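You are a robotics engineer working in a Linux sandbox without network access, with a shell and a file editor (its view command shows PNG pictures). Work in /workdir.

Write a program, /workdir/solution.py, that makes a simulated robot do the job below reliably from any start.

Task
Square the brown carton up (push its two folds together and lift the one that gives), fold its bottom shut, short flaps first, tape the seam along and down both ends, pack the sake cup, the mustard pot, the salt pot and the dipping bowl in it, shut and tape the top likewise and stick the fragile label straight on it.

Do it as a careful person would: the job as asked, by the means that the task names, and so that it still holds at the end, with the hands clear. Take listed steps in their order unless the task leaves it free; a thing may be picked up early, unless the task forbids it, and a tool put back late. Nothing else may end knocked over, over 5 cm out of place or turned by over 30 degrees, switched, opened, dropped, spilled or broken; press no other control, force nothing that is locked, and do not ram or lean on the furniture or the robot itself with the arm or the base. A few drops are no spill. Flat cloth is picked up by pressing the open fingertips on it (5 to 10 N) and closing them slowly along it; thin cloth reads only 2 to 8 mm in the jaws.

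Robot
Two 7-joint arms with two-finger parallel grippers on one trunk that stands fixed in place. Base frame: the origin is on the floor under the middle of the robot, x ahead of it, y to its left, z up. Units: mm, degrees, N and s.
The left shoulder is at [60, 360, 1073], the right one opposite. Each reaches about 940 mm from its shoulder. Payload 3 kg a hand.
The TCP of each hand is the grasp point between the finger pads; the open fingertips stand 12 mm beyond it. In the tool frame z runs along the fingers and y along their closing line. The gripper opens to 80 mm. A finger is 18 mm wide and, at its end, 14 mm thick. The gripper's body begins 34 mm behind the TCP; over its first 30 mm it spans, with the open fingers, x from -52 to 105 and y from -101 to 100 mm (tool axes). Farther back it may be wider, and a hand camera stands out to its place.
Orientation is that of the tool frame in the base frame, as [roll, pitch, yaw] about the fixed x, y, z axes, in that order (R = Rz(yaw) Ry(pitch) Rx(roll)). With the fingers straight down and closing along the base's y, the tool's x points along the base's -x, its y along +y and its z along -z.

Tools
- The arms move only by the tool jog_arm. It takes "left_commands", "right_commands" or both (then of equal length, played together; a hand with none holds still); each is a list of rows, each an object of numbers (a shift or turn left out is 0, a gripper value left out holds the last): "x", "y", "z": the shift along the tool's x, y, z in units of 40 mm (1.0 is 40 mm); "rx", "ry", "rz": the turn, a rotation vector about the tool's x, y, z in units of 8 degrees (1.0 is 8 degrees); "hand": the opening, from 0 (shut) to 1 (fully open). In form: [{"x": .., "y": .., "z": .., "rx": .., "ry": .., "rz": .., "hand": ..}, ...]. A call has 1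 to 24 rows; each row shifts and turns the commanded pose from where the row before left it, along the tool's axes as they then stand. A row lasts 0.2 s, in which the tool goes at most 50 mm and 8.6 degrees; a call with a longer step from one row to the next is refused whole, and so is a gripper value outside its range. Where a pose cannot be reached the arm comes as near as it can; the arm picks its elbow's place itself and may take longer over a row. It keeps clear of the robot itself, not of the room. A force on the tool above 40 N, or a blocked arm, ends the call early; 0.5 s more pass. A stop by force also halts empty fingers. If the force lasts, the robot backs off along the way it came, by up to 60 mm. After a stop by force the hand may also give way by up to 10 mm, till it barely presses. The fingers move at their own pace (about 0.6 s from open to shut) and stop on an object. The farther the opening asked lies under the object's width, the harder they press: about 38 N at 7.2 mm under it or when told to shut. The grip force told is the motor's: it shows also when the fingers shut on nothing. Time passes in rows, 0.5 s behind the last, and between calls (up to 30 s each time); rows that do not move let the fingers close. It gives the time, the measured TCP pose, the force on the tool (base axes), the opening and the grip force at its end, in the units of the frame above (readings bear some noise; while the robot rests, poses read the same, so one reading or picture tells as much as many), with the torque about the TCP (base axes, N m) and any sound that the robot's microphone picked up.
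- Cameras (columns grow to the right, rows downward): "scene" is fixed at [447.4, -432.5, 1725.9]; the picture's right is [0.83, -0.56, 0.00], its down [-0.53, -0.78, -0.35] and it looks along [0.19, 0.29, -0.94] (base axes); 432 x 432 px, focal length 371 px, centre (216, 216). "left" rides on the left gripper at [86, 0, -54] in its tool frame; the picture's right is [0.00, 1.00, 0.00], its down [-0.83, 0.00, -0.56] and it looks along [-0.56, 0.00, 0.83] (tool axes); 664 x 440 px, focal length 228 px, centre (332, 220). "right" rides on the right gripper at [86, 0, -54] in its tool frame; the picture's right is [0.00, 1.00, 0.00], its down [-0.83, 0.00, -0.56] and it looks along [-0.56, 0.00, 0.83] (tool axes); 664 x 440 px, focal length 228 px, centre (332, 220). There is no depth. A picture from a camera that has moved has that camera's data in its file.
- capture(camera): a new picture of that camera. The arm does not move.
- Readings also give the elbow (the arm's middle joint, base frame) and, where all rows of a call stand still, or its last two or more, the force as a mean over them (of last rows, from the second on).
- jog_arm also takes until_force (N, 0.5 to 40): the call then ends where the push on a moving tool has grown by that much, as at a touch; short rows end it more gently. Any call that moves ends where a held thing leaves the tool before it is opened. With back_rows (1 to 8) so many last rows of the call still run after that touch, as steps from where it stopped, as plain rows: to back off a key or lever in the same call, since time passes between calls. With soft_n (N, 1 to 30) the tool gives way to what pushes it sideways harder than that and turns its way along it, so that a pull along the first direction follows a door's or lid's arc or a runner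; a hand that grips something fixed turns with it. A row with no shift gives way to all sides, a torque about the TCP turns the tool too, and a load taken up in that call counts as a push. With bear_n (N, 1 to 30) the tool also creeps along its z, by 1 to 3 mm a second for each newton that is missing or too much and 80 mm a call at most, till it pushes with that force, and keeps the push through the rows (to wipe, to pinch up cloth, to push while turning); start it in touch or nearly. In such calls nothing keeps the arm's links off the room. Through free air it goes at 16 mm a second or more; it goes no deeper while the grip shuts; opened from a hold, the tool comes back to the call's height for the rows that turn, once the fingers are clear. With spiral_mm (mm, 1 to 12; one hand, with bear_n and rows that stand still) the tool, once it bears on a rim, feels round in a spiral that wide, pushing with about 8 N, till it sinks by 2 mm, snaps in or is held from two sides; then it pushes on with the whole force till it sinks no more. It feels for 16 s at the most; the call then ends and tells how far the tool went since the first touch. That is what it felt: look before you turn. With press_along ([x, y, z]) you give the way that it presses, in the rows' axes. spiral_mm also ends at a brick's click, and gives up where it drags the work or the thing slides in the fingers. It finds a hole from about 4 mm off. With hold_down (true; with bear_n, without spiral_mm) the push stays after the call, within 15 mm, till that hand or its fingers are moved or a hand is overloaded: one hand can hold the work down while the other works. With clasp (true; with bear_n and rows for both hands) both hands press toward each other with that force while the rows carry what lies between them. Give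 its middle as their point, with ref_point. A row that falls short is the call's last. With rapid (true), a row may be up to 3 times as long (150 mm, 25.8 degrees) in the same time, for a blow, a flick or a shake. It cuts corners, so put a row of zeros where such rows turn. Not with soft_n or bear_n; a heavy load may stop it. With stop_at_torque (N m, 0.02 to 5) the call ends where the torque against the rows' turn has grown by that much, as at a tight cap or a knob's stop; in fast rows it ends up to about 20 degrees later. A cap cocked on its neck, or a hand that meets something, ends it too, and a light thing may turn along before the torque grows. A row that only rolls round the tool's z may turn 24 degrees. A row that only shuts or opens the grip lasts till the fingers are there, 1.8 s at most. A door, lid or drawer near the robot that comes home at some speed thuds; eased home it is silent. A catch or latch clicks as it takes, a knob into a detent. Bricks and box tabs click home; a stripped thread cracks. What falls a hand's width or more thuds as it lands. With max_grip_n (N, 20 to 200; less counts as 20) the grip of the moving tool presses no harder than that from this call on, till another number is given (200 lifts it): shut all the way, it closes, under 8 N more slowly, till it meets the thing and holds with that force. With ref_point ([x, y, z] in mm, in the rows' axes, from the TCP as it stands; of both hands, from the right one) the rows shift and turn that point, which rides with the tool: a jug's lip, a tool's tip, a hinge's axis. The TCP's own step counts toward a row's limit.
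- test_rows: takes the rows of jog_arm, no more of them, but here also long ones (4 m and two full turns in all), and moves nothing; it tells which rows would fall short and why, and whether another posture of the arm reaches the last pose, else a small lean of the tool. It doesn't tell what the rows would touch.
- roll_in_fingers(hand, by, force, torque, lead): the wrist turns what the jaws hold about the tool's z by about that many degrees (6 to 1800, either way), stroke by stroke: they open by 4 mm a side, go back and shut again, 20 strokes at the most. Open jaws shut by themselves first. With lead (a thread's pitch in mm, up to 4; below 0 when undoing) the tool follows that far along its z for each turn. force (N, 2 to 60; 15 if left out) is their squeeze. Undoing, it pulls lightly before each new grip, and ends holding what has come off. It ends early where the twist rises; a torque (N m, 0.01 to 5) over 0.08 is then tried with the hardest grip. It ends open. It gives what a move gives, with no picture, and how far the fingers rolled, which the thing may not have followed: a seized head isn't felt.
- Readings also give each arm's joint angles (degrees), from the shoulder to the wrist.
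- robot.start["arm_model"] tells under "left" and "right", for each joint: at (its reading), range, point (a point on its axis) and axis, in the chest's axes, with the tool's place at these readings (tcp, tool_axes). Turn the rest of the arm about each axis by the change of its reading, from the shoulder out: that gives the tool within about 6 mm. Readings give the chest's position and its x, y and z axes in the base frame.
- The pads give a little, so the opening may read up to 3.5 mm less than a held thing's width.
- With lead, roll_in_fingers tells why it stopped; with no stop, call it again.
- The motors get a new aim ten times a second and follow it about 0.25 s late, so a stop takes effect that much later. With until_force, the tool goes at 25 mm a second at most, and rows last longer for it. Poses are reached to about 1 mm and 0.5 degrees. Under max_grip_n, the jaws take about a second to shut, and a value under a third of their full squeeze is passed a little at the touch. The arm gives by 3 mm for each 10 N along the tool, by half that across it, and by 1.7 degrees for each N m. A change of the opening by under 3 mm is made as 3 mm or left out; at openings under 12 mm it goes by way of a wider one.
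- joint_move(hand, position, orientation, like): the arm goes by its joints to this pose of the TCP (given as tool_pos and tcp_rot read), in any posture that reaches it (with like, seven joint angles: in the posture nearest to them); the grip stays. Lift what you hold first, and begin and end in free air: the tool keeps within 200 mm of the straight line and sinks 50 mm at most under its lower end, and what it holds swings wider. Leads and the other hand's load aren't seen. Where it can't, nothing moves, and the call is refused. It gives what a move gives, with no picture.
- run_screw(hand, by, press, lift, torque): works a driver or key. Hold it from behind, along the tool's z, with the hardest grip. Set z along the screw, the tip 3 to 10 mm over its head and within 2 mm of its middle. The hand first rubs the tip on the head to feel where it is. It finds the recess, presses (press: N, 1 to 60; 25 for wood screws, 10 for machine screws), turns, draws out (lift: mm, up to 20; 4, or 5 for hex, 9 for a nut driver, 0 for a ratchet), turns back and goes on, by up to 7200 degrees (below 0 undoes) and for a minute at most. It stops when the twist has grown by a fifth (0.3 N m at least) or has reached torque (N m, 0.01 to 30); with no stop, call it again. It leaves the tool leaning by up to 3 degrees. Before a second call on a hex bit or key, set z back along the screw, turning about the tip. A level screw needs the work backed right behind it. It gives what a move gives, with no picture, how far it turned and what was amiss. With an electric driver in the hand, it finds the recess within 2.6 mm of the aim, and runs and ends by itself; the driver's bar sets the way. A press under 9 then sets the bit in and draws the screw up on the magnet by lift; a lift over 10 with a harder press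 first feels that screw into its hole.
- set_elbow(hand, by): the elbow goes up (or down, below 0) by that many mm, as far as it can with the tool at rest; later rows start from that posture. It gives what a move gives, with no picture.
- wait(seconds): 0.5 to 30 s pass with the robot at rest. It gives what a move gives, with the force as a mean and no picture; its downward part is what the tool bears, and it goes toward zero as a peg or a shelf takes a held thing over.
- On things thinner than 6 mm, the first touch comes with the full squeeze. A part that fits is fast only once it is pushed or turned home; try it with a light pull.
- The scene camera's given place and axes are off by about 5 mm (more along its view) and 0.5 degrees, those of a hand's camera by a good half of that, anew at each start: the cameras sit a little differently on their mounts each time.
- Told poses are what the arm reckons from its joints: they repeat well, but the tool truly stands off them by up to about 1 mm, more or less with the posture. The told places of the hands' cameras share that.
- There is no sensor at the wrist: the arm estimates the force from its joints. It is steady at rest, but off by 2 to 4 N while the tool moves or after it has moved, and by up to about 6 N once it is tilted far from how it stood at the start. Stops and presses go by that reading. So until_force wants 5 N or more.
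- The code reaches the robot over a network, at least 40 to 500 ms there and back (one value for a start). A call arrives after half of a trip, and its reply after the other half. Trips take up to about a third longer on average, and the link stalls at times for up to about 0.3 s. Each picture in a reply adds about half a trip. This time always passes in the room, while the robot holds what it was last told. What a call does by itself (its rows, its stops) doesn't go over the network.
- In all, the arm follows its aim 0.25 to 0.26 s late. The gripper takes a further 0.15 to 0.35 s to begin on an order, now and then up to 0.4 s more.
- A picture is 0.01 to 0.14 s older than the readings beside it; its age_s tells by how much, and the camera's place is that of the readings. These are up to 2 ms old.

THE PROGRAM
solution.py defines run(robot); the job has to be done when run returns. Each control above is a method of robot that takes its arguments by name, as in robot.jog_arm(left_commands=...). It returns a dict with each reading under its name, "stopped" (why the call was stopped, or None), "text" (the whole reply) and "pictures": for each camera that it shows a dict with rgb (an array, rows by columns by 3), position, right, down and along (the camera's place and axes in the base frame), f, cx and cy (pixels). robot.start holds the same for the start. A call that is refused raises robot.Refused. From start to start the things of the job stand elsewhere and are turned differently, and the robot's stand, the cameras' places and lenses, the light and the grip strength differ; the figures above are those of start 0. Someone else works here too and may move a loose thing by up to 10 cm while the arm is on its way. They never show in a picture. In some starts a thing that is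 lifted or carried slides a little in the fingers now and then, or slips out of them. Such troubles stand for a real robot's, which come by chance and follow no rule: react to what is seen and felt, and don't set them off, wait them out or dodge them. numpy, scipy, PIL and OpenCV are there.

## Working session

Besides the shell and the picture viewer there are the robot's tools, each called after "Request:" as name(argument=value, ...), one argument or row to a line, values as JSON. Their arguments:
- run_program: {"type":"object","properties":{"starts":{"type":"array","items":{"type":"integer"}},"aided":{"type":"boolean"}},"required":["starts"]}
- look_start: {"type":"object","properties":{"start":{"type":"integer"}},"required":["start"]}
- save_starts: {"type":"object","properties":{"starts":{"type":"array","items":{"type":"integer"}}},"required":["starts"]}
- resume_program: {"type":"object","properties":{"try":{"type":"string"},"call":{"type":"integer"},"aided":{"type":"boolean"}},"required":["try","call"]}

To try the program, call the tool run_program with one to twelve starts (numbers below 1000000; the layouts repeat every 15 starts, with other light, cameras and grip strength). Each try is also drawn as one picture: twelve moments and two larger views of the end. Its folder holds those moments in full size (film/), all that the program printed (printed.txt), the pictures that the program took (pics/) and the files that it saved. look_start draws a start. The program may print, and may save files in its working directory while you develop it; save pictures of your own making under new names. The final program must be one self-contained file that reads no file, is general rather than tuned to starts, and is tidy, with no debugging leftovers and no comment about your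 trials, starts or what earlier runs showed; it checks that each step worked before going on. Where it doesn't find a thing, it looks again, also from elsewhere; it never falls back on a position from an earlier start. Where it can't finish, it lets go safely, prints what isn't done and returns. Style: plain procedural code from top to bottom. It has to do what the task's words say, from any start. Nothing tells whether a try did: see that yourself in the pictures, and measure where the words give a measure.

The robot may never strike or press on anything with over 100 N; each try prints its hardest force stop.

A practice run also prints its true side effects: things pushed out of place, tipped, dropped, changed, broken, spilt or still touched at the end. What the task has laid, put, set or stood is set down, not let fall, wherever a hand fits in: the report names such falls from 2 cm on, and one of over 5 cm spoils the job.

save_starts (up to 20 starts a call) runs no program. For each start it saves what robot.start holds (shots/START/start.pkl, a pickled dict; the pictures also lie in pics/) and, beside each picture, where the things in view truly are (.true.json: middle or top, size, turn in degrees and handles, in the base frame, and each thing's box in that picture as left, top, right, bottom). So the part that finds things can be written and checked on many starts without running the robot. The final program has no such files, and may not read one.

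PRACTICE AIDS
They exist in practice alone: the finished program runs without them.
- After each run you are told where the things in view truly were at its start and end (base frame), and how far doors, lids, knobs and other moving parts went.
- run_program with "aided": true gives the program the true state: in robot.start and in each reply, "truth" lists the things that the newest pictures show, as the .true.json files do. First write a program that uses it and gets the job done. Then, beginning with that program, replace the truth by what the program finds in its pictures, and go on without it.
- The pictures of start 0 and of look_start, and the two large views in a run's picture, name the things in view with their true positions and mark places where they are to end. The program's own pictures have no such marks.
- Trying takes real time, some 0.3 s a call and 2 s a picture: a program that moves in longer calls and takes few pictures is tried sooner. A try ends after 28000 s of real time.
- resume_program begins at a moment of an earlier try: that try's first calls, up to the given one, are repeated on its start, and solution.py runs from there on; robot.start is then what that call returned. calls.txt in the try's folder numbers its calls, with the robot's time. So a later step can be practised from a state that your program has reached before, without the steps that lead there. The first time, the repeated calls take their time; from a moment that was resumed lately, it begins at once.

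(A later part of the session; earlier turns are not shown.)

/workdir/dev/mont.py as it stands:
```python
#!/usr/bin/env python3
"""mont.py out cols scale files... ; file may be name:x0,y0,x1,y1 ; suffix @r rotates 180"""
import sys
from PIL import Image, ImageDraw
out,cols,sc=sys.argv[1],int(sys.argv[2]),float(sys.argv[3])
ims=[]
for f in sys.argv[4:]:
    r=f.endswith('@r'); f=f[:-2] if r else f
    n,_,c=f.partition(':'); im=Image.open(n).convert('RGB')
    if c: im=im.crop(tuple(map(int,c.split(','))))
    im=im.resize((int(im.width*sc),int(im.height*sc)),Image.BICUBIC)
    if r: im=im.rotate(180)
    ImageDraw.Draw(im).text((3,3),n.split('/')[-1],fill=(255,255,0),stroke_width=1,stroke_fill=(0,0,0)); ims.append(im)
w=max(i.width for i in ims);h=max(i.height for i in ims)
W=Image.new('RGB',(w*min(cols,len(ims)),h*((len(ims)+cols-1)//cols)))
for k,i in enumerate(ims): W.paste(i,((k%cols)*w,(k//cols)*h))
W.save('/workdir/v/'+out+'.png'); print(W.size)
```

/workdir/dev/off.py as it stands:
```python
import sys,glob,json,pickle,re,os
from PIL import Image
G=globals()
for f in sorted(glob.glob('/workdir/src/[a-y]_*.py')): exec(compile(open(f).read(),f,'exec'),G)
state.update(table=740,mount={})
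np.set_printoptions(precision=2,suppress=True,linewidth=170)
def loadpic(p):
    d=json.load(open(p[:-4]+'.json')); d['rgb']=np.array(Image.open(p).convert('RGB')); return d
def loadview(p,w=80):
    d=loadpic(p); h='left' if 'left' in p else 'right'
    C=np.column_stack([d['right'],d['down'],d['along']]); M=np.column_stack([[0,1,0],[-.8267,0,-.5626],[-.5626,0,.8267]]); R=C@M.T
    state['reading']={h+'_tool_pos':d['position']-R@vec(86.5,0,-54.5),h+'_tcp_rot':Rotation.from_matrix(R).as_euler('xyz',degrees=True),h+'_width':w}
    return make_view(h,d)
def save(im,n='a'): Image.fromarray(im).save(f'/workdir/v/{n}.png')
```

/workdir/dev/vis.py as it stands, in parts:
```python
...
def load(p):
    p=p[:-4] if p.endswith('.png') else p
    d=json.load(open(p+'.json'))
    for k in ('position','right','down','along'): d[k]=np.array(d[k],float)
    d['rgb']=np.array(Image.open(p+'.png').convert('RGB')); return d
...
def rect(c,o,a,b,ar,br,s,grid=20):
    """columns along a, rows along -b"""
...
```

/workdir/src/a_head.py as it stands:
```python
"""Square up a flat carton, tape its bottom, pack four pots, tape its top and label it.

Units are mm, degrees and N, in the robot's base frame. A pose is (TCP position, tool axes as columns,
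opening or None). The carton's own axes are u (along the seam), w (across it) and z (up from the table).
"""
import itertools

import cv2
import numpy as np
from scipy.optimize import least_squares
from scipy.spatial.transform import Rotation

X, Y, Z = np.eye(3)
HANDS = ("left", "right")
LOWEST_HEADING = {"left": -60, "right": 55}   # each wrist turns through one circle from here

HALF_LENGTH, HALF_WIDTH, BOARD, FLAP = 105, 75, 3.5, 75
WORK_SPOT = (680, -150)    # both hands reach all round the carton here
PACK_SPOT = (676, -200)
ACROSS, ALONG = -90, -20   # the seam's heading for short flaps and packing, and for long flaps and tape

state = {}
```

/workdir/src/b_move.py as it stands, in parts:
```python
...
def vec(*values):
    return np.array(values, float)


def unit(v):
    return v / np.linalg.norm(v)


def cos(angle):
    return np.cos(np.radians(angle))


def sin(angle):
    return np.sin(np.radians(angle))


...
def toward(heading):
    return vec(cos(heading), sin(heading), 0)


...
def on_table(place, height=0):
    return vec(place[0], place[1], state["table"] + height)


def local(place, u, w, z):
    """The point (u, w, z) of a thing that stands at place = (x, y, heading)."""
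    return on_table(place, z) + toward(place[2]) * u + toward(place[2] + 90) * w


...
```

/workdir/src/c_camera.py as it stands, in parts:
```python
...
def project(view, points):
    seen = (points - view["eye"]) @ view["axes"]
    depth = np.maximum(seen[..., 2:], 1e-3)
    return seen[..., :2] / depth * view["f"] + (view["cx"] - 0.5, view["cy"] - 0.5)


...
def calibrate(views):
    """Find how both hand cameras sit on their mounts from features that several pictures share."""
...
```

Request:
run_program(
  starts=[12,13,14],
  aided=true,
)

```text
start 12: the program ran to its end; ended at 24 s after 13 calls; force stops 0; side effects: none; picture: runs/040_start12/film.png
truly, at the start (base frame, mm): brown carton middle [736.0, -35.0, 742.0], turned -82.0 degrees; sake cup middle [728.0, 129.0, 760.0], turned 131.0 degrees; brown carton inside top [692.0, -41.0, 818.0], turned -82.0 degrees; mustard pot middle [748.0, 405.0, 761.0], turned -166.0 degrees; salt pot middle [661.0, 399.0, 759.0], turned -73.0 degrees; dipping bowl middle [656.0, 264.0, 757.0], turned 8.0 degrees; fragile label middle [873.0, 322.0, 815.0], turned -120.0 degrees; brown carton back bottom flap middle [668.0, -196.0, 751.0], turned to 0.0 degrees (shut 90.0, open 0.0); brown carton front bottom flap middle [648.0, -47.0, 742.0], turned to 0.0 degrees (shut 90.0, open 0.0); brown carton left bottom flap middle [648.0, -17.0, 748.0], turned to 0.0 degrees (shut 90.0, open 0.0); brown carton back wall middle [756.0, -184.0, 751.0], turned to 178.0 degrees (shut 90.0, open 0.0); brown carton left wall middle [732.0, -5.0, 748.0], turned to 2.0 degrees (shut 90.0, open 0.0); brown carton back top flap middle [844.0, -172.0, 751.0], turned to 0.0 degrees (shut 90.0, open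 0.0); brown carton front top flap middle [824.0, -23.0, 742.0], turned to 0.0 degrees (shut 90.0, open 0.0); brown carton left top flap middle [816.0, 6.0, 748.0], turned to 0.0 degrees (shut 90.0, open 0.0)
truly, at the end (base frame, mm): brown carton middle [736.0, -35.0, 742.0], turned -82.0 degrees; sake cup middle [728.0, 129.0, 760.0], turned 131.0 degrees; brown carton inside top [692.0, -41.0, 818.0], turned -82.0 degrees; mustard pot middle [748.0, 405.0, 761.0], turned -166.0 degrees; salt pot middle [661.0, 399.0, 759.0], turned -73.0 degrees; dipping bowl middle [656.0, 264.0, 757.0], turned 8.0 degrees; fragile label middle [873.0, 322.0, 815.0], turned -120.0 degrees; red tape gun middle [784.0, -420.0, 769.0], turned -10.0 degrees; label feeder middle [895.0, 309.0, 777.0], turned -120.0 degrees; brown carton right bottom flap middle [676.0, -225.0, 744.0], turned to -0.0 degrees (shut 90.0, open 0.0); brown carton right wall middle [760.0, -214.0, 744.0], turned to 2.0 degrees (shut 90.0, open 0.0); brown carton left wall middle [732.0, -5.0, 748.0], turned to 2.0 degrees (shut 90.0, open 0.0); brown carton left top flap middle [816.0, 6.0, 748.0], turned to 0.0 degrees (shut 90.0, open 0.0); brown carton back bottom flap middle [668.0, -196.0, 751.0], turned to 0.0 degrees (shut 90.0, open 0.0); brown carton back wall middle [756.0, -184.0, 751.0], turned to 178.0 degrees (shut 90.0, open 0.0); brown carton right top flap middle [844.0, -202.0, 744.0], turned to -0.0 degrees (shut 90.0, open 0.0)
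truly, parts that move: brown carton back bottom flap turns from 90 (shut) to 0 (open) degrees: 0 at the start, 0 to 0 on the way, 0 at the end; brown carton front bottom flap turns from 90 (shut) to 0 (open) degrees: 0 at the start, 0 to 0 on the way, 0 at the end; brown carton left bottom flap turns from 90 (shut) to 0 (open) degrees: 0 at the start, 0 to 0 on the way, 0 at the end; brown carton back wall turns from 90 (shut) to 0 (open) degrees: 178 at the start, 178 to 178 on the way, 178 at the end; brown carton left wall turns from 90 (shut) to 0 (open) degrees: 2 at the start, 2 to 2 on the way, 2 at the end; brown carton back top flap turns from 90 (shut) to 0 (open) degrees: 0 at the start, 0 to 0 on the way, 0 at the end; brown carton front top flap turns from 90 (shut) to 0 (open) degrees: 0 at the start, 0 to 0 on the way, 0 at the end; brown carton left top flap turns from 90 (shut) to 0 (open) degrees: 0 at the start, 0 to 0 on the way, 0 at the end

start 13: the program ran to its end; ended at 21 s after 13 calls; force stops 0; side effects: none; picture: runs/040_start13/film.png
truly, at the start (base frame, mm): brown carton middle [731.0, -73.0, 742.0], turned -93.0 degrees; sake cup middle [625.0, 235.0, 760.0], turned 134.0 degrees; brown carton inside top [686.0, -71.0, 818.0], turned -93.0 degrees; mustard pot middle [718.0, 243.0, 761.0], turned -49.0 degrees; salt pot middle [894.0, 91.0, 759.0], turned -24.0 degrees; dipping bowl middle [649.0, 121.0, 757.0], turned 172.0 degrees; fragile label middle [862.0, 282.0, 815.0], turned -81.0 degrees; brown carton back bottom flap middle [634.0, -218.0, 751.0], turned to 0.0 degrees (shut 90.0, open 0.0); brown carton front bottom flap middle [642.0, -68.0, 742.0], turned to 0.0 degrees (shut 90.0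, open 0.0); brown carton left bottom flap middle [648.0, -39.0, 748.0], turned to 0.0 degrees (shut 90.0, open 0.0); brown carton back wall middle [723.0, -223.0, 751.0], turned to 178.0 degrees (shut 90.0, open 0.0); brown carton left wall middle [733.0, -43.0, 748.0], turned to 2.0 degrees (shut 90.0, open 0.0); brown carton back top flap middle [811.0, -228.0, 751.0], turned to 0.0 degrees (shut 90.0, open 0.0); label feeder middle [887.0, 286.0, 777.0], turned -81.0 degrees; brown carton left top flap middle [817.0, -48.0, 748.0], turned to 0.0 degrees (shut 90.0, open 0.0); brown carton front top flap middle [820.0, -78.0, 742.0], turned to 0.0 degrees (shut 90.0, open 0.0)
truly, at the end (base frame, mm): brown carton middle [731.0, -73.0, 742.0], turned -93.0 degrees; sake cup middle [625.0, 235.0, 760.0], turned 134.0 degrees; brown carton inside top [686.0, -71.0, 818.0], turned -93.0 degrees; mustard pot middle [718.0, 243.0, 761.0], turned -49.0 degrees; salt pot middle [894.0, 91.0, 759.0], turned -24.0 degrees; dipping bowl middle [649.0, 121.0, 757.0], turned 172.0 degrees; fragile label middle [862.0, 282.0, 815.0], turned -81.0 degrees; red tape gun middle [821.0, -478.0, 769.0], turned 1.0 degrees; label feeder middle [887.0, 286.0, 777.0], turned -81.0 degrees; brown carton right wall middle [721.0, -253.0, 744.0], turned to 2.0 degrees (shut 90.0, open 0.0); brown carton right top flap middle [806.0, -258.0, 744.0], turned to -0.0 degrees (shut 90.0, open 0.0); brown carton back wall middle [723.0, -223.0, 751.0], turned to 178.0 degrees (shut 90.0, open 0.0); brown carton back top flap middle [811.0, -228.0, 751.0], turned to 0.0 degrees (shut 90.0, open 0.0); brown carton right bottom flap middle [636.0, -248.0, 744.0], turned to -0.0 degrees (shut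 90.0, open 0.0); brown carton back bottom flap middle [634.0, -218.0, 751.0], turned to 0.0 degrees (shut 90.0, open 0.0); brown carton left wall middle [733.0, -43.0, 748.0], turned to 2.0 degrees (shut 90.0, open 0.0)
truly, parts that move: brown carton back bottom flap turns from 90 (shut) to 0 (open) degrees: 0 at the start, 0 to 0 on the way, 0 at the end; brown carton front bottom flap turns from 90 (shut) to 0 (open) degrees: 0 at the start, 0 to 0 on the way, 0 at the end; brown carton left bottom flap turns from 90 (shut) to 0 (open) degrees: 0 at the start, 0 to 0 on the way, 0 at the end; brown carton back wall turns from 90 (shut) to 0 (open) degrees: 178 at the start, 178 to 178 on the way, 178 at the end; brown carton left wall turns from 90 (shut) to 0 (open) degrees: 2 at the start, 2 to 2 on the way, 2 at the end; brown carton back top flap turns from 90 (shut) to 0 (open) degrees: 0 at the start, 0 to 0 on the way, 0 at the end; brown carton left top flap turns from 90 (shut) to 0 (open) degrees: 0 at the start, 0 to 0 on the way, 0 at the end; brown carton front top flap turns from 90 (shut) to 0 (open) degrees: 0 at the start, 0 to 0 on the way, 0 at the end

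start 14: the program ran to its end; ended at 23 s after 13 calls; force stops 0; side effects: none; picture: runs/040_start14/film.png
truly, at the start (base frame, mm): brown carton middle [762.0, -235.0, 742.0], turned -84.0 degrees; sake cup middle [676.0, -17.0, 760.0], turned 65.0 degrees; brown carton inside top [718.0, -240.0, 818.0], turned -84.0 degrees; mustard pot middle [789.0, -9.0, 761.0], turned 163.0 degrees; salt pot middle [754.0, 163.0, 759.0], turned -166.0 degrees; dipping bowl middle [722.0, 70.0, 757.0], turned 177.0 degrees; fragile label middle [892.0, 91.0, 815.0], turned -109.0 degrees; brown carton back bottom flap middle [691.0, -394.0, 751.0], turned to 0.0 degrees (shut 90.0, open 0.0); brown carton front bottom flap middle [674.0, -245.0, 742.0], turned to 0.0 degrees (shut 90.0, open 0.0); brown carton left bottom flap middle [674.0, -215.0, 748.0], turned to 0.0 degrees (shut 90.0, open 0.0); label feeder middle [916.0, 83.0, 777.0], turned -109.0 degrees; brown carton back wall middle [779.0, -384.0, 751.0], turned to 178.0 degrees (shut 90.0, open 0.0); brown carton left wall middle [759.0, -205.0, 748.0], turned to 2.0 degrees (shut 90.0, open 0.0); brown carton back top flap middle [867.0, -374.0, 751.0], turned to 0.0 degrees (shut 90.0, open 0.0)
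truly, at the end (base frame, mm): brown carton middle [762.0, -235.0, 742.0], turned -84.0 degrees; sake cup middle [676.0, -17.0, 760.0], turned 65.0 degrees; brown carton inside top [718.0, -240.0, 818.0], turned -84.0 degrees; mustard pot middle [789.0, -9.0, 761.0], turned 163.0 degrees; salt pot middle [754.0, 163.0, 759.0], turned -166.0 degrees; dipping bowl middle [722.0, 70.0, 757.0], turned 177.0 degrees; fragile label middle [892.0, 91.0, 815.0], turned -109.0 degrees; brown carton back wall middle [779.0, -384.0, 751.0], turned to 178.0 degrees (shut 90.0, open 0.0); brown carton back bottom flap middle [691.0, -394.0, 751.0], turned to 0.0 degrees (shut 90.0, open 0.0); brown carton back top flap middle [867.0, -374.0, 751.0], turned to 0.0 degrees (shut 90.0, open 0.0); brown carton front bottom flap middle [674.0, -245.0, 742.0], turned to 0.0 degrees (shut 90.0, open 0.0); label feeder middle [916.0, 83.0, 777.0], turned -109.0 degrees; brown carton left wall middle [759.0, -205.0, 748.0], turned to 2.0 degrees (shut 90.0, open 0.0); brown carton left bottom flap middle [674.0, -215.0, 748.0], turned to 0.0 degrees (shut 90.0, open 0.0); brown carton front top flap middle [850.0, -225.0, 742.0], turned to 0.0 degrees (shut 90.0, open 0.0); red tape gun middle [931.0, -603.0, 769.0], turned -16.0 degrees
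truly, parts that move: brown carton back bottom flap turns from 90 (shut) to 0 (open) degrees: 0 at the start, 0 to 0 on the way, 0 at the end; brown carton front bottom flap turns from 90 (shut) to 0 (open) degrees: 0 at the start, 0 to 0 on the way, 0 at the end; brown carton left bottom flap turns from 90 (shut) to 0 (open) degrees: 0 at the start, 0 to 0 on the way, 0 at the end; brown carton back wall turns from 90 (shut) to 0 (open) degrees: 178 at the start, 178 to 178 on the way, 178 at the end; brown carton left wall turns from 90 (shut) to 0 (open) degrees: 2 at the start, 2 to 2 on the way, 2 at the end; brown carton back top flap turns from 90 (shut) to 0 (open) degrees: 0 at the start, 0 to 0 on the way, 0 at the end; brown carton front top flap turns from 90 (shut) to 0 (open) degrees: 0 at the start, 0 to 0 on the way, 0 at the end; brown carton left top flap turns from 90 (shut) to 0 (open) degrees: 0 at the start, 0 to 0 on the way, 0 at the end
```

```bash
cd /workdir/dev; cat > t.py <<'EOF'
from off import *
import vis
ims=[];LAY={}
for s in range(15):
    d=glob.glob(f'/workdir/runs/0[34][90]_start{s}')[-1] if s<12 else f'/workdir/runs/040_start{s}'
    T=pickle.load(open(d+'/truth.pkl','rb'))
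    state['mount']={}
    fs=[f for f in sorted(glob.glob(d+'/pics/*.png')) if 'scene' not in f]
    V=[loadview(f) for f in fs]; H=calibrate(V); V=[loadview(f) for f in fs]
    LAY[s]=(T,V,dict(state['mount']))
    zs=np.arange(600,900,.1); sc=np.exp(-((zs[:,None]-H)/1.5)**2).sum(1)
    print(s,len(H),'table',round(zs[sc.argmax()],1),round(sc.max()),round(sc[abs(zs-740)>5].max()),state['mount']['left'],state['mount']['right'])
    P={n:T[n]['centre'][:2] for n in ('sake cup','mustard pot','salt pot','dipping bowl') if n in T}
    F=T['label feeder']; fy=F['centre'][1]+60*(abs(cos(F['yaw']))+abs(sin(F['yaw'])))
    ym=max(max(p[1] for p in P.values())+27.5,fy)
    def C(v): return dict(v,position=v['eye'],right=v['axes'][:,0],down=v['axes'][:,1],along=v['axes'][:,2])
    im=vis.rect(C(V[6]),(0,ym,740),-Y,X,(-120,100),(580,1000),.8,40); cv2.putText(im,str(s),(130,30),0,.8,(255,0,0),2); ims.append(im)
ims.append(ims[-1]*0)
save(np.vstack([np.hstack(ims[:8]),np.hstack(ims[8:])])); pickle.dump(LAY,open('lay.pkl','wb'))
EOF
python3 t.py
```

```text
0 1483 table 740.5 295 53 [-2.94 -1.   -0.88 -0.18 -0.02 -0.2 ] [ 0.87  0.03 -3.93 -0.02  0.09  0.01]
1 991 table 741.3 59 54 [ 0.39 -0.92  2.7  -0.09 -0.47  0.08] [ 2.82  0.65 -1.44 -0.55  0.19 -0.09]
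2 1155 table 739.3 280 29 [-1.51 -0.04 -2.98  0.19  0.05  0.08] [ 0.72 -1.76  3.79 -0.02  0.1  -0.2 ]
3 795 table 741.7 106 47 [-0.86 -1.04 -1.45 -0.35  0.29  0.1 ] [ 0.09  3.46 -3.77  0.08 -0.06  0.07]
4 605 table 740.5 54 24 [-1.15 -0.53 -4.36  0.16 -0.09  0.12] [-2.12 -1.4   2.88 -0.23 -0.05 -0.15]
5 966 table 750.8 65 65 [ 4.75 -0.45  8.91  0.12  0.17 -0.02] [-2.81 -3.71  4.81 -0.05  0.32  0.21]
6 1081 table 739.7 270 64 [ 0.25 -1.7   4.04  0.08  0.03  0.31] [-0.51 -0.17  3.13 -0.09  0.14  0.19]
7 847 table 738.6 36 19 [ 0.49  0.27  4.63  0.19 -0.08 -0.15] [-0.69  0.02  4.33 -0.15  0.08  0.24]
8 1132 table 740.0 230 27 [-1.47 -1.44  0.69 -0.2  -0.05 -0.01] [-0.36 -1.03 -3.18  0.02  0.12 -0.08]
9 1163 table 739.9 132 38 [-1.33  1.49  5.57  0.12 -0.17 -0.08] [-0.68  1.99 -3.53  0.18 -0.03  0.07]
10 1101 table 739.8 281 40 [-0.66  3.55  3.12  0.19 -0.08 -0.01] [ 0.57  2.36  2.54  0.12  0.04 -0.29]
11 1003 table 753.1 39 39 [-0.69  2.28  2.39  0.26 -0.   -0.06] [ 0.63  0.17  1.61 -0.27 -0.23  0.09]
12 1097 table 740.0 325 44 [-1.74 -2.93 -0.4  -0.08 -0.13  0.02] [ 0.61  1.81 -4.85  0.22  0.03  0.11]
13 839 table 740.1 162 48 [ 0.01 -0.3   7.1  -0.01 -0.05 -0.08] [ 2.37  0.13 -1.8  -0.02 -0.08  0.08]
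14 1568 table 740.6 237 16 [ 0.81  0.07 -0.56  0.23 -0.25 -0.05] [ 0.79 -0.84 -1.18  0.03 -0.11 -0.02]
```

View /workdir/v/a.png

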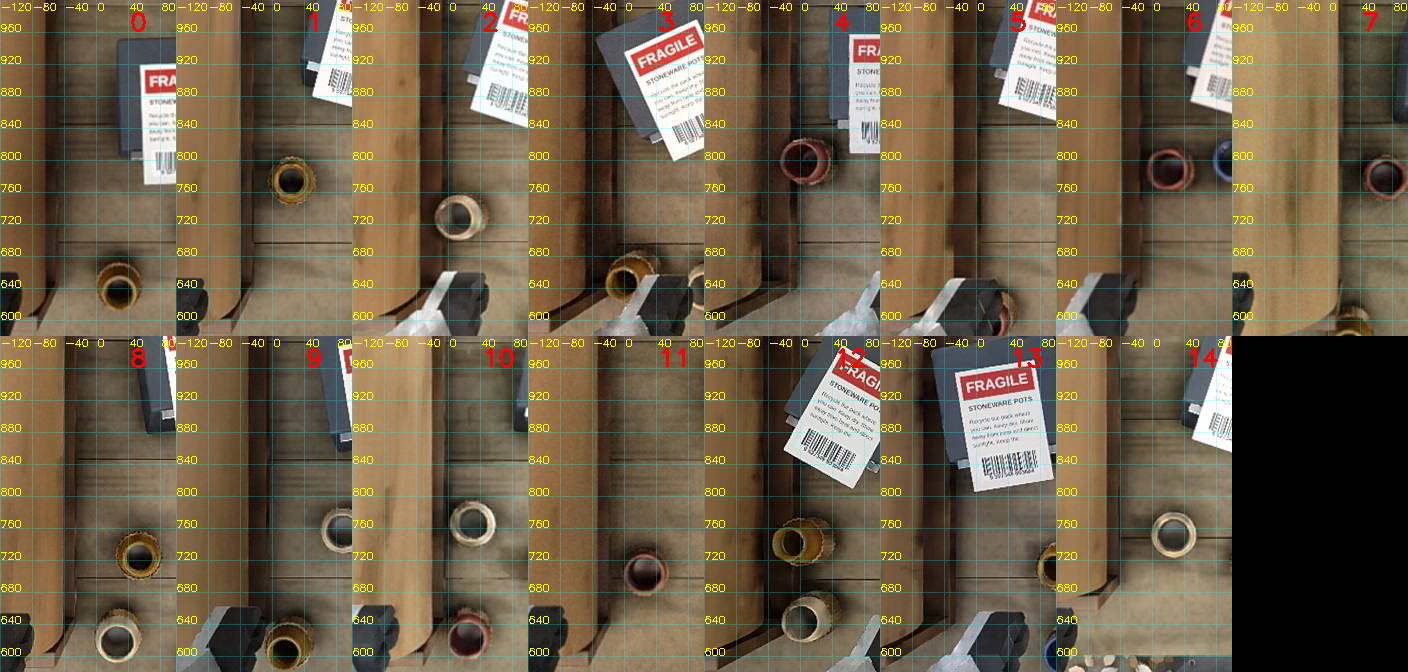

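```bash
cd /workdir/dev; cat >> off.py <<'EOF'
import vis
def CV(v): return dict(v,position=v['eye'],right=v['axes'][:,0],down=v['axes'][:,1],along=v['axes'][:,2])
def layouts(): return pickle.load(open('/workdir/dev/lay.pkl','rb'))
EOF
cat > t.py <<'EOF'
from off import *
LAY=layouts(); ims=[]
for n,h in (('sake cup',41),('mustard pot',43),('salt pot',39),('dipping bowl',35)):
    c=[]
    for s,(T,V,_) in LAY.items():
        p=vec(*T[n]['centre'][:2],740+h)
        for v in V:
            uv=project(v,p)
            if 30<uv[0]<630 and 30<uv[1]<270: d=v['eye']-p; c.append((np.hypot(*d[:2])/d[2],s,v,p))
    c.sort(key=lambda a:a[0]); k=min(range(len(c)),key=lambda i:abs(c[i][0]-1.1))
    a=[vis.rect(CV(c[i][2]),c[i][3],-Y,X,(-40,40),(-40,40),2.5,10) for i in (0,1)]
    v,p=c[k][2:]; s=unit(np.cross(Z,v['eye']-p)); p=p*[1,1,0]+Z*740
    ims.append(np.vstack(a+[vis.rect(CV(v),p,s,Z,(-40,40),(-20,60),2.5,10)]))
T,V,_=LAY[13]; g=T['red tape gun']; f=toward(g['yaw']); print(g)
G1=np.vstack([vis.rect(CV(V[i]),vec(*g['centre'][:2],z),f,np.cross(Z,f),(-170,170),(-75,75),2,20) for i,z in ((7,794),(9,794))])
save(np.hstack(ims+[G1])); print(V[7]['eye'],V[9]['eye'])
EOF
python3 t.py
```

```text
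{'name': 'red tape gun', 'centre': [821.0, -478.0, 769.0], 'size': [307.0, 125.0, 58.0], 'yaw': 1.0, 'tilt': 0, 'foot_top_z': [740.0, 798.0], 'handles': [[728.0, -497.0, 769.0]]}
[ 779.69 -382.28 1061.5 ] [ 716.65 -478.61 1011.61]
```

View /workdir/v/a.png

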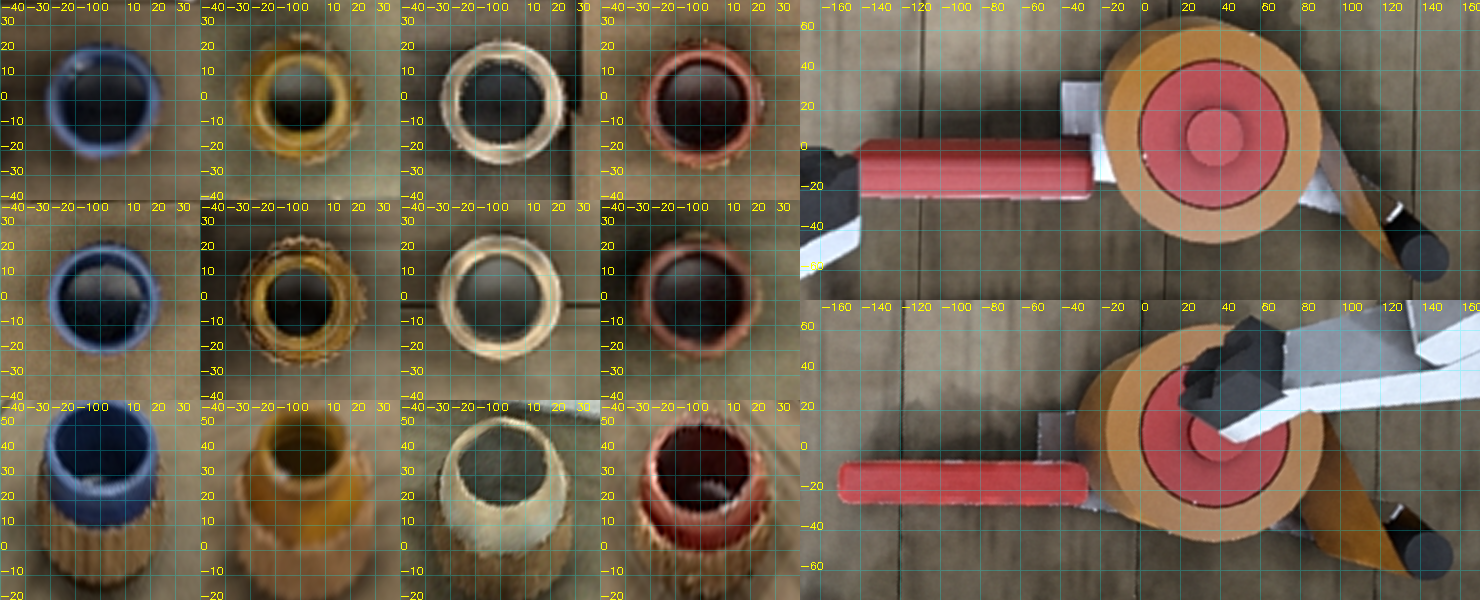

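```bash
cd /workdir/src
cat > d_fit.py <<'EOF'
# ---------------------------------------------------------------- fitting outlines to pictures

def shades(view, blur):
    """Per pixel: how light, how red and how yellow it is (all as logarithms), and whether it is clear."""
    if ("shades", blur) not in view:
        red, green, blue = np.log(cv2.GaussianBlur(view["rgb"].astype(np.float32), (0, 0), blur) + 20).transpose(2, 0, 1)
        view["shades", blur] = np.dstack([(red + green + blue) / 3, red - green, green - blue, view["clear"]])
    return view["shades", blur]


def sample(view, points, blur=0.7):
    pixels = np.clip(project(view, points), -9, 9999).astype(np.float32)
    values = cv2.remap(shades(view, blur), pixels.reshape(len(pixels), -1, 2), None, cv2.INTER_LINEAR)
    return values.reshape(*points.shape[:-1], 4)


def outline(corners, spacing, contrast, closed=True):
    """Rows of (point, direction, contrast) along a polygon. The contrast weighs by how much its left side is
    lighter, redder and yellower than its right side; zeros stand for any difference."""
    corners, rows = vec(*corners), []
    for a, b in list(zip(corners, np.roll(corners, -1, 0)))[:None if closed else -1]:
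        count = max(1, round(np.linalg.norm(b - a) / spacing))
        rows += [(*a + (b - a) * (k + 0.5) / count, *unit(b - a), *contrast) for k in range(count)]
    return vec(*rows)


def rectangle(u0, u1, w0, w1, z):
    return [(u0, w0, z), (u1, w0, z), (u1, w1, z), (u0, w1, z)]


def circle(u, w, z, radius):
    return [vec(u, w, z) + toward(angle) * radius / cos(9) for angle in range(0, 360, 18)]


def match(views, edges, places, step):
    """How well the edges show in the views (1 at best), for each place (x, y, heading, rise)."""
    R = Rotation.from_euler("z", places[:, 2:3], degrees=True).as_matrix().transpose(0, 2, 1).astype(np.float32)
    origins = (places[:, None, [0, 1, 3]] + Z * state["table"]).astype(np.float32)
    total = seen = 0
    for view, rows in zip(views, edges):
        points = origins + rows[:, :3].astype(np.float32) @ R
        left = np.cross(view["eye"].astype(np.float32) - points, rows[:, 3:6].astype(np.float32) @ R)
        left *= max(1.6, 0.7 * step) / np.sqrt((left * left).sum(-1, keepdims=True))
        inner, outer = (sample(view, points + side * left, 0.7 if step < 5 else 1.5) for side in (1, -1))
        change, clear = (inner - outer)[..., :3], inner[..., 3] * outer[..., 3] > 0.99
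        strength = np.where(rows[:, 6:].any(1), (change * rows[:, 6:]).sum(-1), abs(change) @ vec(4, 8, 6))
        total, seen = total + (strength / np.hypot(strength, 1) * clear).sum(1), seen + clear.sum(1)
    return total / np.maximum(seen, 0.7 * np.sqrt(len(views)) * np.mean([len(rows) for rows in edges]))


def fit(views, edges, guess, spans, step):
    """Search round a place, coarse to fine, by spans in x, y, heading and rise. Gives the place and its match."""
    edges = edges if isinstance(edges, list) else [edges] * len(views)
    best, spans = np.r_[guess, 0, 0][:4], np.r_[spans, 0, 0][:4]
    per_mm = vec(1, 1, np.degrees(1 / max(np.hypot(*rows[:, :2].T).mean() for rows in edges)), 1)
    while True:
        ranges = [np.arange(-n, n + 1) for n in np.ceil(spans / per_mm / step - 1e-6)]
        places = best + vec(*itertools.product(*ranges)) * per_mm * step
        scores = np.concatenate([match(views, edges, places[k:k + 2000], step) for k in range(0, len(places), 2000)])
        best = places[scores.argmax()]
        if step < 0.4:
            return best, scores.max()
        spans, step = (spans > 0) * per_mm * step, step / 2


EOF
cd ../dev; cat > t.py <<'EOF'
from off import *
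import time
LAY=layouts()
PO={'sake cup':(41,18.5),'mustard pot':(43,13.5),'salt pot':(39,17),'dipping bowl':(35,18)}
CARD=(3,8,4)
flat=outline([(-181,-125.5,5),(-30,-125.5,12),(181,-125.5,8),(181,125.5,8),(-30,125.5,12),(-181,125.5,5)],30,CARD)
gun=np.vstack([outline(circle(36,8,54,37),99,(0,4,-3)),outline(rectangle(-150,-27,-28,-7,44),20,(0,3,0))])
label=np.vstack([outline(rectangle(-57,57,-38,38,75),14,(2,0,0))])
for s,(T,V,_) in LAY.items():
    out=f'{s:2d}'
    c=T['brown carton']; p=vec(*c['centre'][:2],c['yaw'])+toward(c['yaw'])*75
    b,sc=fit(V,flat,p,(8,8,3,6),2); out+=f" C{np.round(b-np.r_[p,0],1)} {sc:.2f}"
    c=T['red tape gun']; p=vec(*c['centre'][:2],c['yaw']); b,sc=fit(V,gun,p,(8,8,3,6),2); out+=f" G{np.round(b-np.r_[p,0],1)} {sc:.2f}"
    c=T['fragile label']; p=vec(*c['centre'][:2],c['yaw']+90); b,sc=fit(V,label,p,(8,8,3,6),2); out+=f" L{np.round(b-np.r_[p,0],1)} {sc:.2f}"
    print(out)
for n,(h,r) in PO.items():
    E=[];C=[]
    for s,(T,V,_) in LAY.items():
        p=vec(*T[n]['centre'][:2],0); b,sc=fit(V,outline(circle(0,0,h,r),99,(-3,0,0)),p,(6,6,0,6),2); E.append([*(b-np.r_[p,0])[[0,1,3]],sc])
        for v in V:
            g=sample(v,vec(*[(x,y,740) for x in range(600,900,15) for y in range(-600,300,15)])); ref=np.median(g[g[:,3]>.99],0)
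            q=sample(v,vec(*circle(*b[:2],740+h+b[3],r+2.5)))
            if q[:,3].min()>.99: C.append(np.r_[(np.median(q,0)-ref)[:3],np.median(q,0)[:3]])
    print(n,np.mean(E,0),np.std(E,0),np.min(E,0)[-1]); print(np.percentile(C,[2,50,98],axis=0))
EOF
time python3 t.py
```

```text
 0 C[ 0.5 -1.5  0.3  2. ] 0.55 G[-1.2  4.8 -0.4  3. ] 0.67 L[-0.8  0.   0.   1.2] 0.82
 1 C[-0.8 -0.8  0.4  2.5] 0.54 G[ 3.2  0.2  0.2 -0.5] 0.62 L[-1.   1.2  0.   1.5] 0.76
 2 C[ 1.  -0.8  0.2  1.5] 0.55 G[-0.5  1.  -0.2  0. ] 0.66 L[ 0.5 -0.2  0.   0.5] 0.74
 3 C[-1.  -1.8  0.7  2.8] 0.52 G[0.2 2.8 0.9 3.8] 0.67 L[-1.8 -0.5  0.5  1.8] 0.79
 4 C[-0.2 -1.5 -0.1  2.2] 0.56 G[-0.2  1.8  0.   0. ] 0.68 L[-1.  -0.5  0.   1. ] 0.76
 5 C[-0.2 -0.2  0.3  1. ] 0.53 G[ 0.5  1.8  0.2 -2.2] 0.62 L[-1.2  0.2 -0.3 -0.2] 0.76
 6 C[-1.5 -1.8 -0.2  1.5] 0.57 G[ 2.5  1.   0.4 -2.8] 0.68 L[-1.8 -1.2  0.3  0.8] 0.75Traceback (most recent call last):
  File "/workdir/dev/t.py", line 13, in <module>
    c=T['red tape gun']; p=vec(*c['centre'][:2],c['yaw']); b,sc=fit(V,gun,p,(8,8,3,6),2); out+=f" G{np.round(b-np.r_[p,0],1)} {sc:.2f}"
      ~^^^^^^^^^^^^^^^^
KeyError: 'red tape gun'

real	0m11.931s
user	0m10.703s
sys	0m1.134s
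```

```bash
cd /workdir/dev; sed -i "s/    c=T\['red tape gun'\];/    c=T.get('red tape gun',dict(centre=[760,-660],yaw=5));/" t.py; python3 t.py | tail -24; python3 -c "
from off import *
print([k for k in layouts()[7][0] if 'carton' not in k])"; python3 mont.py a 3 .7 ../runs/039_start7/pics/0{02,09,10,11,12,13,14}_right.png 2>/dev/null || python3 mont.py a 3 .6 $(ls ../runs/039_start7/pics/*right.png | sed -n '2p;4p;5p')
```

```text
 7 C[ 0.  -3.  -0.4 -0.8] 0.56 G[-9.2  5.5 -3.7  3. ] 0.20 L[ 1.5 -0.2 -0.5 -1. ] 0.75
 8 C[-0.5 -2.8 -0.5  1.5] 0.58 G[-2.2  2.5 -0.7  1. ] 0.61 L[ 0.5 -1.5 -0.5  1. ] 0.83
 9 C[-0.2 -2.5  0.5  2. ] 0.54 G[ 1.2 -1.5  3.1 -1.5] 0.61 L[-0.8 -1.   0.   0.8] 0.81
10 C[-2.  -1.8 -0.2  2. ] 0.53 G[-2.   2.8 -1.1  0. ] 0.60 L[-2.5  0.5  0.5  1.5] 0.77
11 C[-1.2 -2.2  0.   2.8] 0.53 G[ 1.8 -2.   2.6  0.8] 0.64 L[-1.  -1.   0.3  1.8] 0.77
12 C[-0.5 -1.  -0.1  1.5] 0.57 G[ 2.2  0.8  0.9 -2.8] 0.70 L[-2.   0.2  0.5  1.8] 0.83
13 C[-0.5 -2.2 -0.4  1.5] 0.57 G[-0.8  1.2 -0.4  2.2] 0.60 L[-1.  -1.2  0.3  1.8] 0.81
14 C[ 1.  -2.   0.7  2.8] 0.56 G[ 4.2  0.2  0.  -0.5] 0.66 L[-0.5  0.   0.5  2.5] 0.81
sake cup [-0.43 -0.37  0.85  0.9 ] [0.65 0.63 0.65 0.02] 0.841145939574263
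[[-0.31 -0.25 -0.45  4.65 -0.12 -0.25]
 [-0.12 -0.2  -0.39  4.86 -0.07 -0.17]
 [ 0.03 -0.14 -0.3   5.02  0.   -0.08]]
mustard pot [-0.3  -0.55  0.75  0.85] [1.05 0.57 0.97 0.02] 0.821005417232295
[[-0.48  0.06  0.19  4.44  0.17  0.4 ]
 [-0.29  0.11  0.32  4.66  0.23  0.55]
 [-0.09  0.14  0.49  4.91  0.3   0.69]]
salt pot [-0.32 -0.42 -1.15  0.85] [0.85 0.68 0.87 0.03] 0.7735369790726833
[[-0.06 -0.05 -0.08  4.97  0.05  0.12]
 [ 0.21 -0.01 -0.02  5.16  0.12  0.2 ]
 [ 0.33  0.03  0.01  5.3   0.17  0.24]]
dipping bowl [ 0.23 -0.25 -1.    0.9 ] [0.81 0.66 0.79 0.04] 0.7968500461210392
[[-0.39  0.14 -0.13  4.58  0.28  0.06]
 [-0.19  0.23 -0.09  4.76  0.35  0.13]
 [ 0.01  0.27 -0.06  4.96  0.43  0.18]]
['sake cup', 'mustard pot', 'salt pot', 'dipping bowl', 'fragile label', 'label feeder']
(1194, 264)
```

View /workdir/v/a.png

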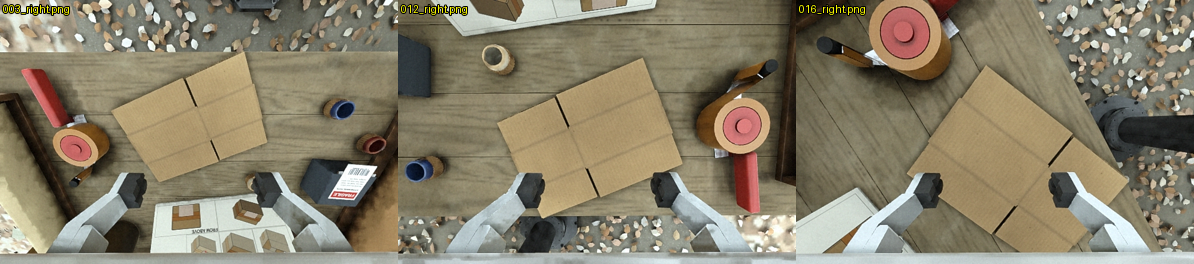

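```bash
cd /workdir/dev; cat > t.py <<'EOF'
from off import *
LAY=layouts(); CARD=(3,8,4)
def scan(name,make,ar,br,getp,vs=lambda V:V):
    M=np.zeros((len(ar),len(br)))
    for s,(T,V,_) in LAY.items():
        p=getp(T)
        if p is None: continue
        for i,a in enumerate(ar):
            e=make(a); P=vec(*[(*p,b) for b in br]); M[i]+=match(vs(V),[e]*len(vs(V)),P,1)
    i,j=np.unravel_index(M.argmax(),M.shape); print(name,ar[i],'z',br[j],round(M.max()/15,2))
def pc(T): c=T['brown carton']; return vec(*c['centre'][:2],c['yaw'])+toward(c['yaw'])*75
def pg(T): c=T.get('red tape gun'); return c and vec(*c['centre'][:2],c['yaw'])
R=lambda a,b,s=.5: np.arange(a,b,s)
L=lambda a,b,c: outline([a,b],12,c,False)
scan('leftwall',lambda a:L((a,48,0),(a,-48,0),CARD),R(-186,-172),R(0,16),pc)
scan('leftflap',lambda a:L((a,122,0),(a,55,0),CARD),R(-186,-172),R(0,16),pc)
scan('rightwall',lambda a:L((a,-48,0),(a,48,0),CARD),R(174,188),R(0,16),pc)
scan('rightflap',lambda a:L((a,55,0),(a,122,0),CARD),R(174,188),R(0,16),pc)
scan('near short',lambda a:L((-170,a,0),(-40,a,0),CARD),R(-130,-116),R(0,16),pc)
scan('near long',lambda a:L((-20,a,0),(170,a,0),CARD),R(-130,-116),R(0,16),pc)
scan('far short',lambda a:L((-40,a,0),(-170,a,0),CARD),R(116,130),R(0,16),pc)
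scan('far long',lambda a:L((170,a,0),(-20,a,0),CARD),R(116,130),R(0,16),pc)
rv=lambda V:V[1::2]
scan('h-',lambda a:L((-145,a,0),(-35,a,0),(0,3,0)),R(-36,-20),R(20,56),pg,rv)
scan('h+',lambda a:L((-35,a,0),(-145,a,0),(0,3,0)),R(-14,2),R(0,56),pg,rv)
scan('hend',lambda a:L((a,-8,0),(a,-28,0),(0,3,0)),R(-160,-140),R(0,56),pg,rv)
for b in (8,9,10,11): scan(f'disc b{b}',lambda a:outline(circle(a,b,0,37),99,(0,4,-3)),R(32,40),R(48,60),pg,rv)
EOF
python3 t.py
```

```text
leftwall -181.0 z 6.0 0.7
leftflap -177.5 z 7.0 0.76
rightwall 181.5 z 11.0 0.67
rightflap 178.0 z 12.0 0.71
near short -123.5 z 10.5 0.65
near long -127.0 z 12.5 0.7
far short 123.0 z 10.0 0.64
far long 126.5 z 13.0 0.63
h- -28.0 z 42.5 0.63
h+ -7.0 z 16.0 0.64
hend -154.0 z 40.5 0.61
disc b8 37.0 z 53.0 0.79
disc b9 36.5 z 54.0 0.82
disc b10 36.0 z 55.0 0.82
disc b11 36.0 z 55.5 0.81
```

```bash
cd /workdir/src
python3 - <<'EOF'
s=open('d_fit.py').read()
s=s.replace('''def match(views''','''def silhouette(view, place, corners, spacing, contrast):
    """The outline that a convex body at about this place shows to a camera."""
    pixels = project(view, vec(*[local(place, *corner) for corner in corners])).astype(np.float32)
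    return outline(vec(*corners)[cv2.convexHull(pixels, clockwise=True, returnPoints=False).ravel()], spacing, contrast)


def match(views''')
open('d_fit.py','w').write(s)
s=open('a_head.py').read()
s=s.replace('''state = {}''','''POTS = {   # height, radius of the mouth, how red and how yellow the rim is
    "dipping bowl": (35, 18, (0.35, 0.13)),
    "salt pot": (39, 17, (0.12, 0.20)),
    "sake cup": (41, 18.5, (-0.07, -0.17)),
    "mustard pot": (43, 13.5, (0.23, 0.55)),
}
POT_RADIUS = 27.5
ROLL_RADIUS, ROLL_HEIGHT = 55, 85   # the paper roll that lies left of the pots
ANY, CARD, DARK, WHITE, RED = (0, 0, 0), (3, 8, 4), (-3, 0, 0), (2, 0, 0), (0, 4, -2)   # contrasts, see outline

state = {}''')
open('a_head.py','w').write(s)
EOF
cat > e_find.py <<'EOF'
# ---------------------------------------------------------------- finding things

def find_flat(views, guess, spans):
    """The flat carton's middle and the heading from its left fold to its right one."""
    half = [(-181, 0, 6), (-181, -50, 6), (-177.5, -52, 7), (-177.5, -123, 7), (-33, -123, 12), (-28, -127, 13),
            (178, -127, 12), (178, -52, 12), (181.5, -50, 11), (181.5, 0, 11)]
    corners = half + [(u, -w, z) for u, w, z in half[-2:0:-1]]
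    place = fit(views, outline(corners, 70, CARD), guess, spans, 10)[0]
    place, score = fit(views, outline(corners, 15, CARD), place, (4, 4, 1, 6), 2)
    return place if score > 0.4 else None


def find_gun(views, guess, spans):
    hub = outline(circle(36, 9.5, 54.5, 37), 99, RED)
    place = fit(views, np.vstack([hub, outline(rectangle(-153, -28, -30, -4, 35), 25, RED)]), guess, spans, 10)[0]
    handle = rectangle(-153.5, -28, -28, -6.5, 16) + rectangle(-153.5, -28, -28, -6.5, 42)
    edges = [np.vstack([hub, silhouette(view, place, handle, 15, RED)]) for view in views]
    place, score = fit(views, edges, place, (4, 4, 4), 2)
    return place[:3] if score > 0.45 else None


def find_label(views, guess, spans):
    """The label's middle on its feeder and the heading from its free end to its red band."""
    edges = np.vstack([outline(rectangle(-57, 57, -38, 38, 75), 19, WHITE), outline(rectangle(25, 52, -33, 33, 75), 19, RED)])
    place, score = fit(views, edges, guess, spans, 8)
    return place[:3] if score > 0.5 else None


def find_pot(views, name, guess, spans):
    """A pot is a dark mouth in a rim of its own colour."""
    height, mouth, colour = POTS[name]
    edges, rim = outline(circle(0, 0, height, mouth), 99, DARK), vec(*circle(0, 0, height, mouth + 2.5))
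    places = vec(*[(guess[0] + dx, guess[1] + dy, 0, 0) for dx in np.arange(-spans[0], spans[0] + 1, 4)
                   for dy in np.arange(-spans[1], spans[1] + 1, 4)])
    scores = match(views, [edges[::2]] * len(views), places, 4)
    for _ in range(8):
        peak = places[scores.argmax()]
        scores[np.linalg.norm(places - peak, axis=1) < 25] = -1
        place, score = fit(views, edges, peak, (6, 6), 2)
        shade = np.vstack([sample(view, rim + on_table(place)) for view in views])
        shade = shade[shade[:, 3] > 0.99]
        if score > 0.55 and len(shade) and np.linalg.norm((np.median(shade[:, 1:3], 0) - colour) / (0.14, 0.21)) < 1:
            return place[:3]
    return None


def find_roll(views, beyond):
    """The y of the paper roll's axis. If it doesn't show, it is taken to lie right beside the other things."""
    edges = []
    for view in views:
        sight = unit((view["eye"] - on_table((0, beyond + 90), ROLL_HEIGHT)) * (0, 1, 1))
        side, middle = np.cross(X, sight) * ROLL_RADIUS, Z * ROLL_HEIGHT
        edges.append(np.vstack([outline([middle + s * (side - X * 100), middle + s * (side + X * 100)], 15, CARD, False)
                                for s in (1, -1)]))
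    place, score = fit(views, edges, (800, beyond + 110), (0, 55), 3)
    print('roll', round(place[1]-beyond), round(score,2), end=' ')
    return place[1] if score > 0.3 else beyond + 70


EOF
cd ../dev; cat > t.py <<'EOF'
from off import *
import time
LAY=layouts()
def er(b,p): return 'None' if b is None else str(np.round(b[:len(p)]-p,1))
for s,(T,V,_) in LAY.items():
    t=[time.time()]; out=f'{s:2d}'
    c=T['brown carton']; p=vec(*c['centre'][:2],c['yaw'])+toward(c['yaw'])*75
    out+=' C'+er(find_flat(V[3::2],(740,-220,-90),(110,280,40)),np.r_[p,0]); t.append(time.time())
    c=T.get('red tape gun',dict(centre=[0,0],yaw=0)); out+=' G'+er(find_gun(V[3::2],(820,-540,5),(170,250,50)),vec(*c['centre'][:2],c['yaw'])); t.append(time.time())
    c=T['fragile label']; out+=' L'+er(find_label(V[2::2],(860,180,0),(110,250,45)),vec(*c['centre'][:2],c['yaw']+90)); t.append(time.time())
    for n in POTS: out+=' '+er(find_pot(V[2:],n,(750,100),(220,400)),vec(*T[n]['centre'][:2]))
    t.append(time.time())
    F=T['label feeder']; fy=F['centre'][1]+60*(abs(cos(F['yaw']))+abs(sin(F['yaw'])))
    ym=max(max(T[n]['centre'][1] for n in POTS)+27.5,fy); T['roll']=find_roll(V[::2],ym)
    print(out,np.diff(t).round(0))
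pickle.dump({s:T for s,(T,V,_) in LAY.items()},open('truth.pkl','wb'))
EOF
python3 t.py
```

```text
roll 103 0.43  0 C[0.9 0.2 0.2 0.2] G[2.4 0.4 0.3] L[ 0.2  0.  -0. ] [0.5 0.5] [-0.2  0. ] [-1.  -0.5] [0.5 0.2] [1. 1. 1. 2.]
roll 73 0.43  1 C[-0.6 -0.6  0.3  1.5] G[ 1.9 -1.3  0.6] L[0.2 1.2 0.2] [-0.2  0.5] [-0.5  0.8] [-1.5  0.8] [-1.  1.] [1. 1. 1. 2.]
roll 54 0.44  2 C[ 1.4 -0.2  0.1 -0.5] G[ 0.8 -0.2  0.1] L[1.2 0.  0.1] [0.8 0.8] [ 0.5 -0.5] [ 0.8 -0.5] [ 1.5 -0.5] [1. 1. 1. 2.]
roll 52 0.48  3 C[-0.9 -0.   0.4  0.8] G[1.9 0.8 0.2] L[-0.2  0.2  0.6] [-2.  -0.2] [-2.  -0.8] [-2.2 -0.5] [-1.8 -1. ] [1. 1. 1. 2.]
roll 50 0.43  4 C[-0.3 -0.1 -0.1  0.5] G[0.6 0.6 0.1] L[ 0.2 -0.2  0. ] [-1.  -1.5] [-1.  -0.5] [-0.8  0. ] [-1.  -1.2] [1. 1. 1. 2.]
roll 111 0.14  5 C[-0.   0.5  0.1 -0.8] G[-0.2  0.5  0.2] L[-1.2  0.  -0.2] [ 1.  -1.8] [-1.8  0.2] [-0.5  0. ] [-1.5 -0.5] [1. 1. 1. 2.]
roll 65 0.48  6 C[-0.6 -0.2 -0.3 -0.8] G[ 1.1 -0.2  0.8] L[-1.2 -1.2  0.5] [-1.  -1.5] [-1.5 -0.5] [-0.5 -1.2] [-0.5 -0.2] [1. 1. 1. 2.]
roll 62 0.19  7 C[-1.1 -1.  -0.4 -2.2] G[ 735.8 -672.1    8.8] L[ 1.5  0.2 -0.3] [ 0.5 -0.5] [-2.8 -1. ] [ 0.  -0.2] [1.2 0.2] [1. 1. 1. 2.]
roll 75 0.4  8 C[-0.5 -1.1 -0.6 -0.5] G[0.3 0.8 0.6] L[ 1.5 -1.8 -0.6] [ 1.2 -0.2] [ 1.5 -0.5] [ 0.2 -0.8] [1. 0.] [1. 1. 1. 2.]
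roll 59 0.45  9 C[ 0.2 -0.7  0.4 -0.2] G[0.2 0.2 0.7] L[ 0.2 -0.8 -0.1] [ 0.2 -0.2] [-0.2 -1.2] [-0.5 -1. ] [ 0.2 -1.8] [1. 1. 1. 2.]
roll 53 0.44 10 C[-1.8  0.1 -0.4 -0.2] G[0.1 1.  1.2] L[-1.2  0.2  0.2] [-0.5 -0.8] [-0.8 -1.5] [-0.8 -0.5] [-1.2 -0.2] [1. 1. 1. 2.]
roll 67 0.38 11 C[-0.6 -1.3  0.   1.8] G[ 1.1 -2.2  0.5] L[ 1.  -1.5  0.2] [ 0.8 -0.8] [-0.8 -0.8] [ 0.  -0.5] [ 0.8 -0.8] [1. 1. 1. 2.]
roll 74 0.31 12 C[-1.  -0.6 -0.3  0.5] G[ 0.6 -0.3  0.7] L[-1.   1.5  0.6] [0.  0.2] [-1.2 -0.8] [-0.5  1.2] [-0.8  1.5] [1. 1. 1. 2.]
roll 74 0.44 13 C[-0.2 -1.3 -0.3  0.5] G[ 0.8 -1.4 -0.3] L[ 0.5 -0.8  0.2] [ 1.  -1.2] [-0.5 -0.5] [-0.2 -1. ] [ 1.5 -1. ] [1. 1. 1. 2.]
roll 92 0.37 14 C[ 1.4 -0.5  0.4  0.8] G[ 3.1 -0.6  0.3] L[ 1.5 -0.5  0.5] [0.8 0.2] [0.5 0.5] [ 0.  -0.5] [ 0.8 -0.2] [1. 1. 1. 2.]
```

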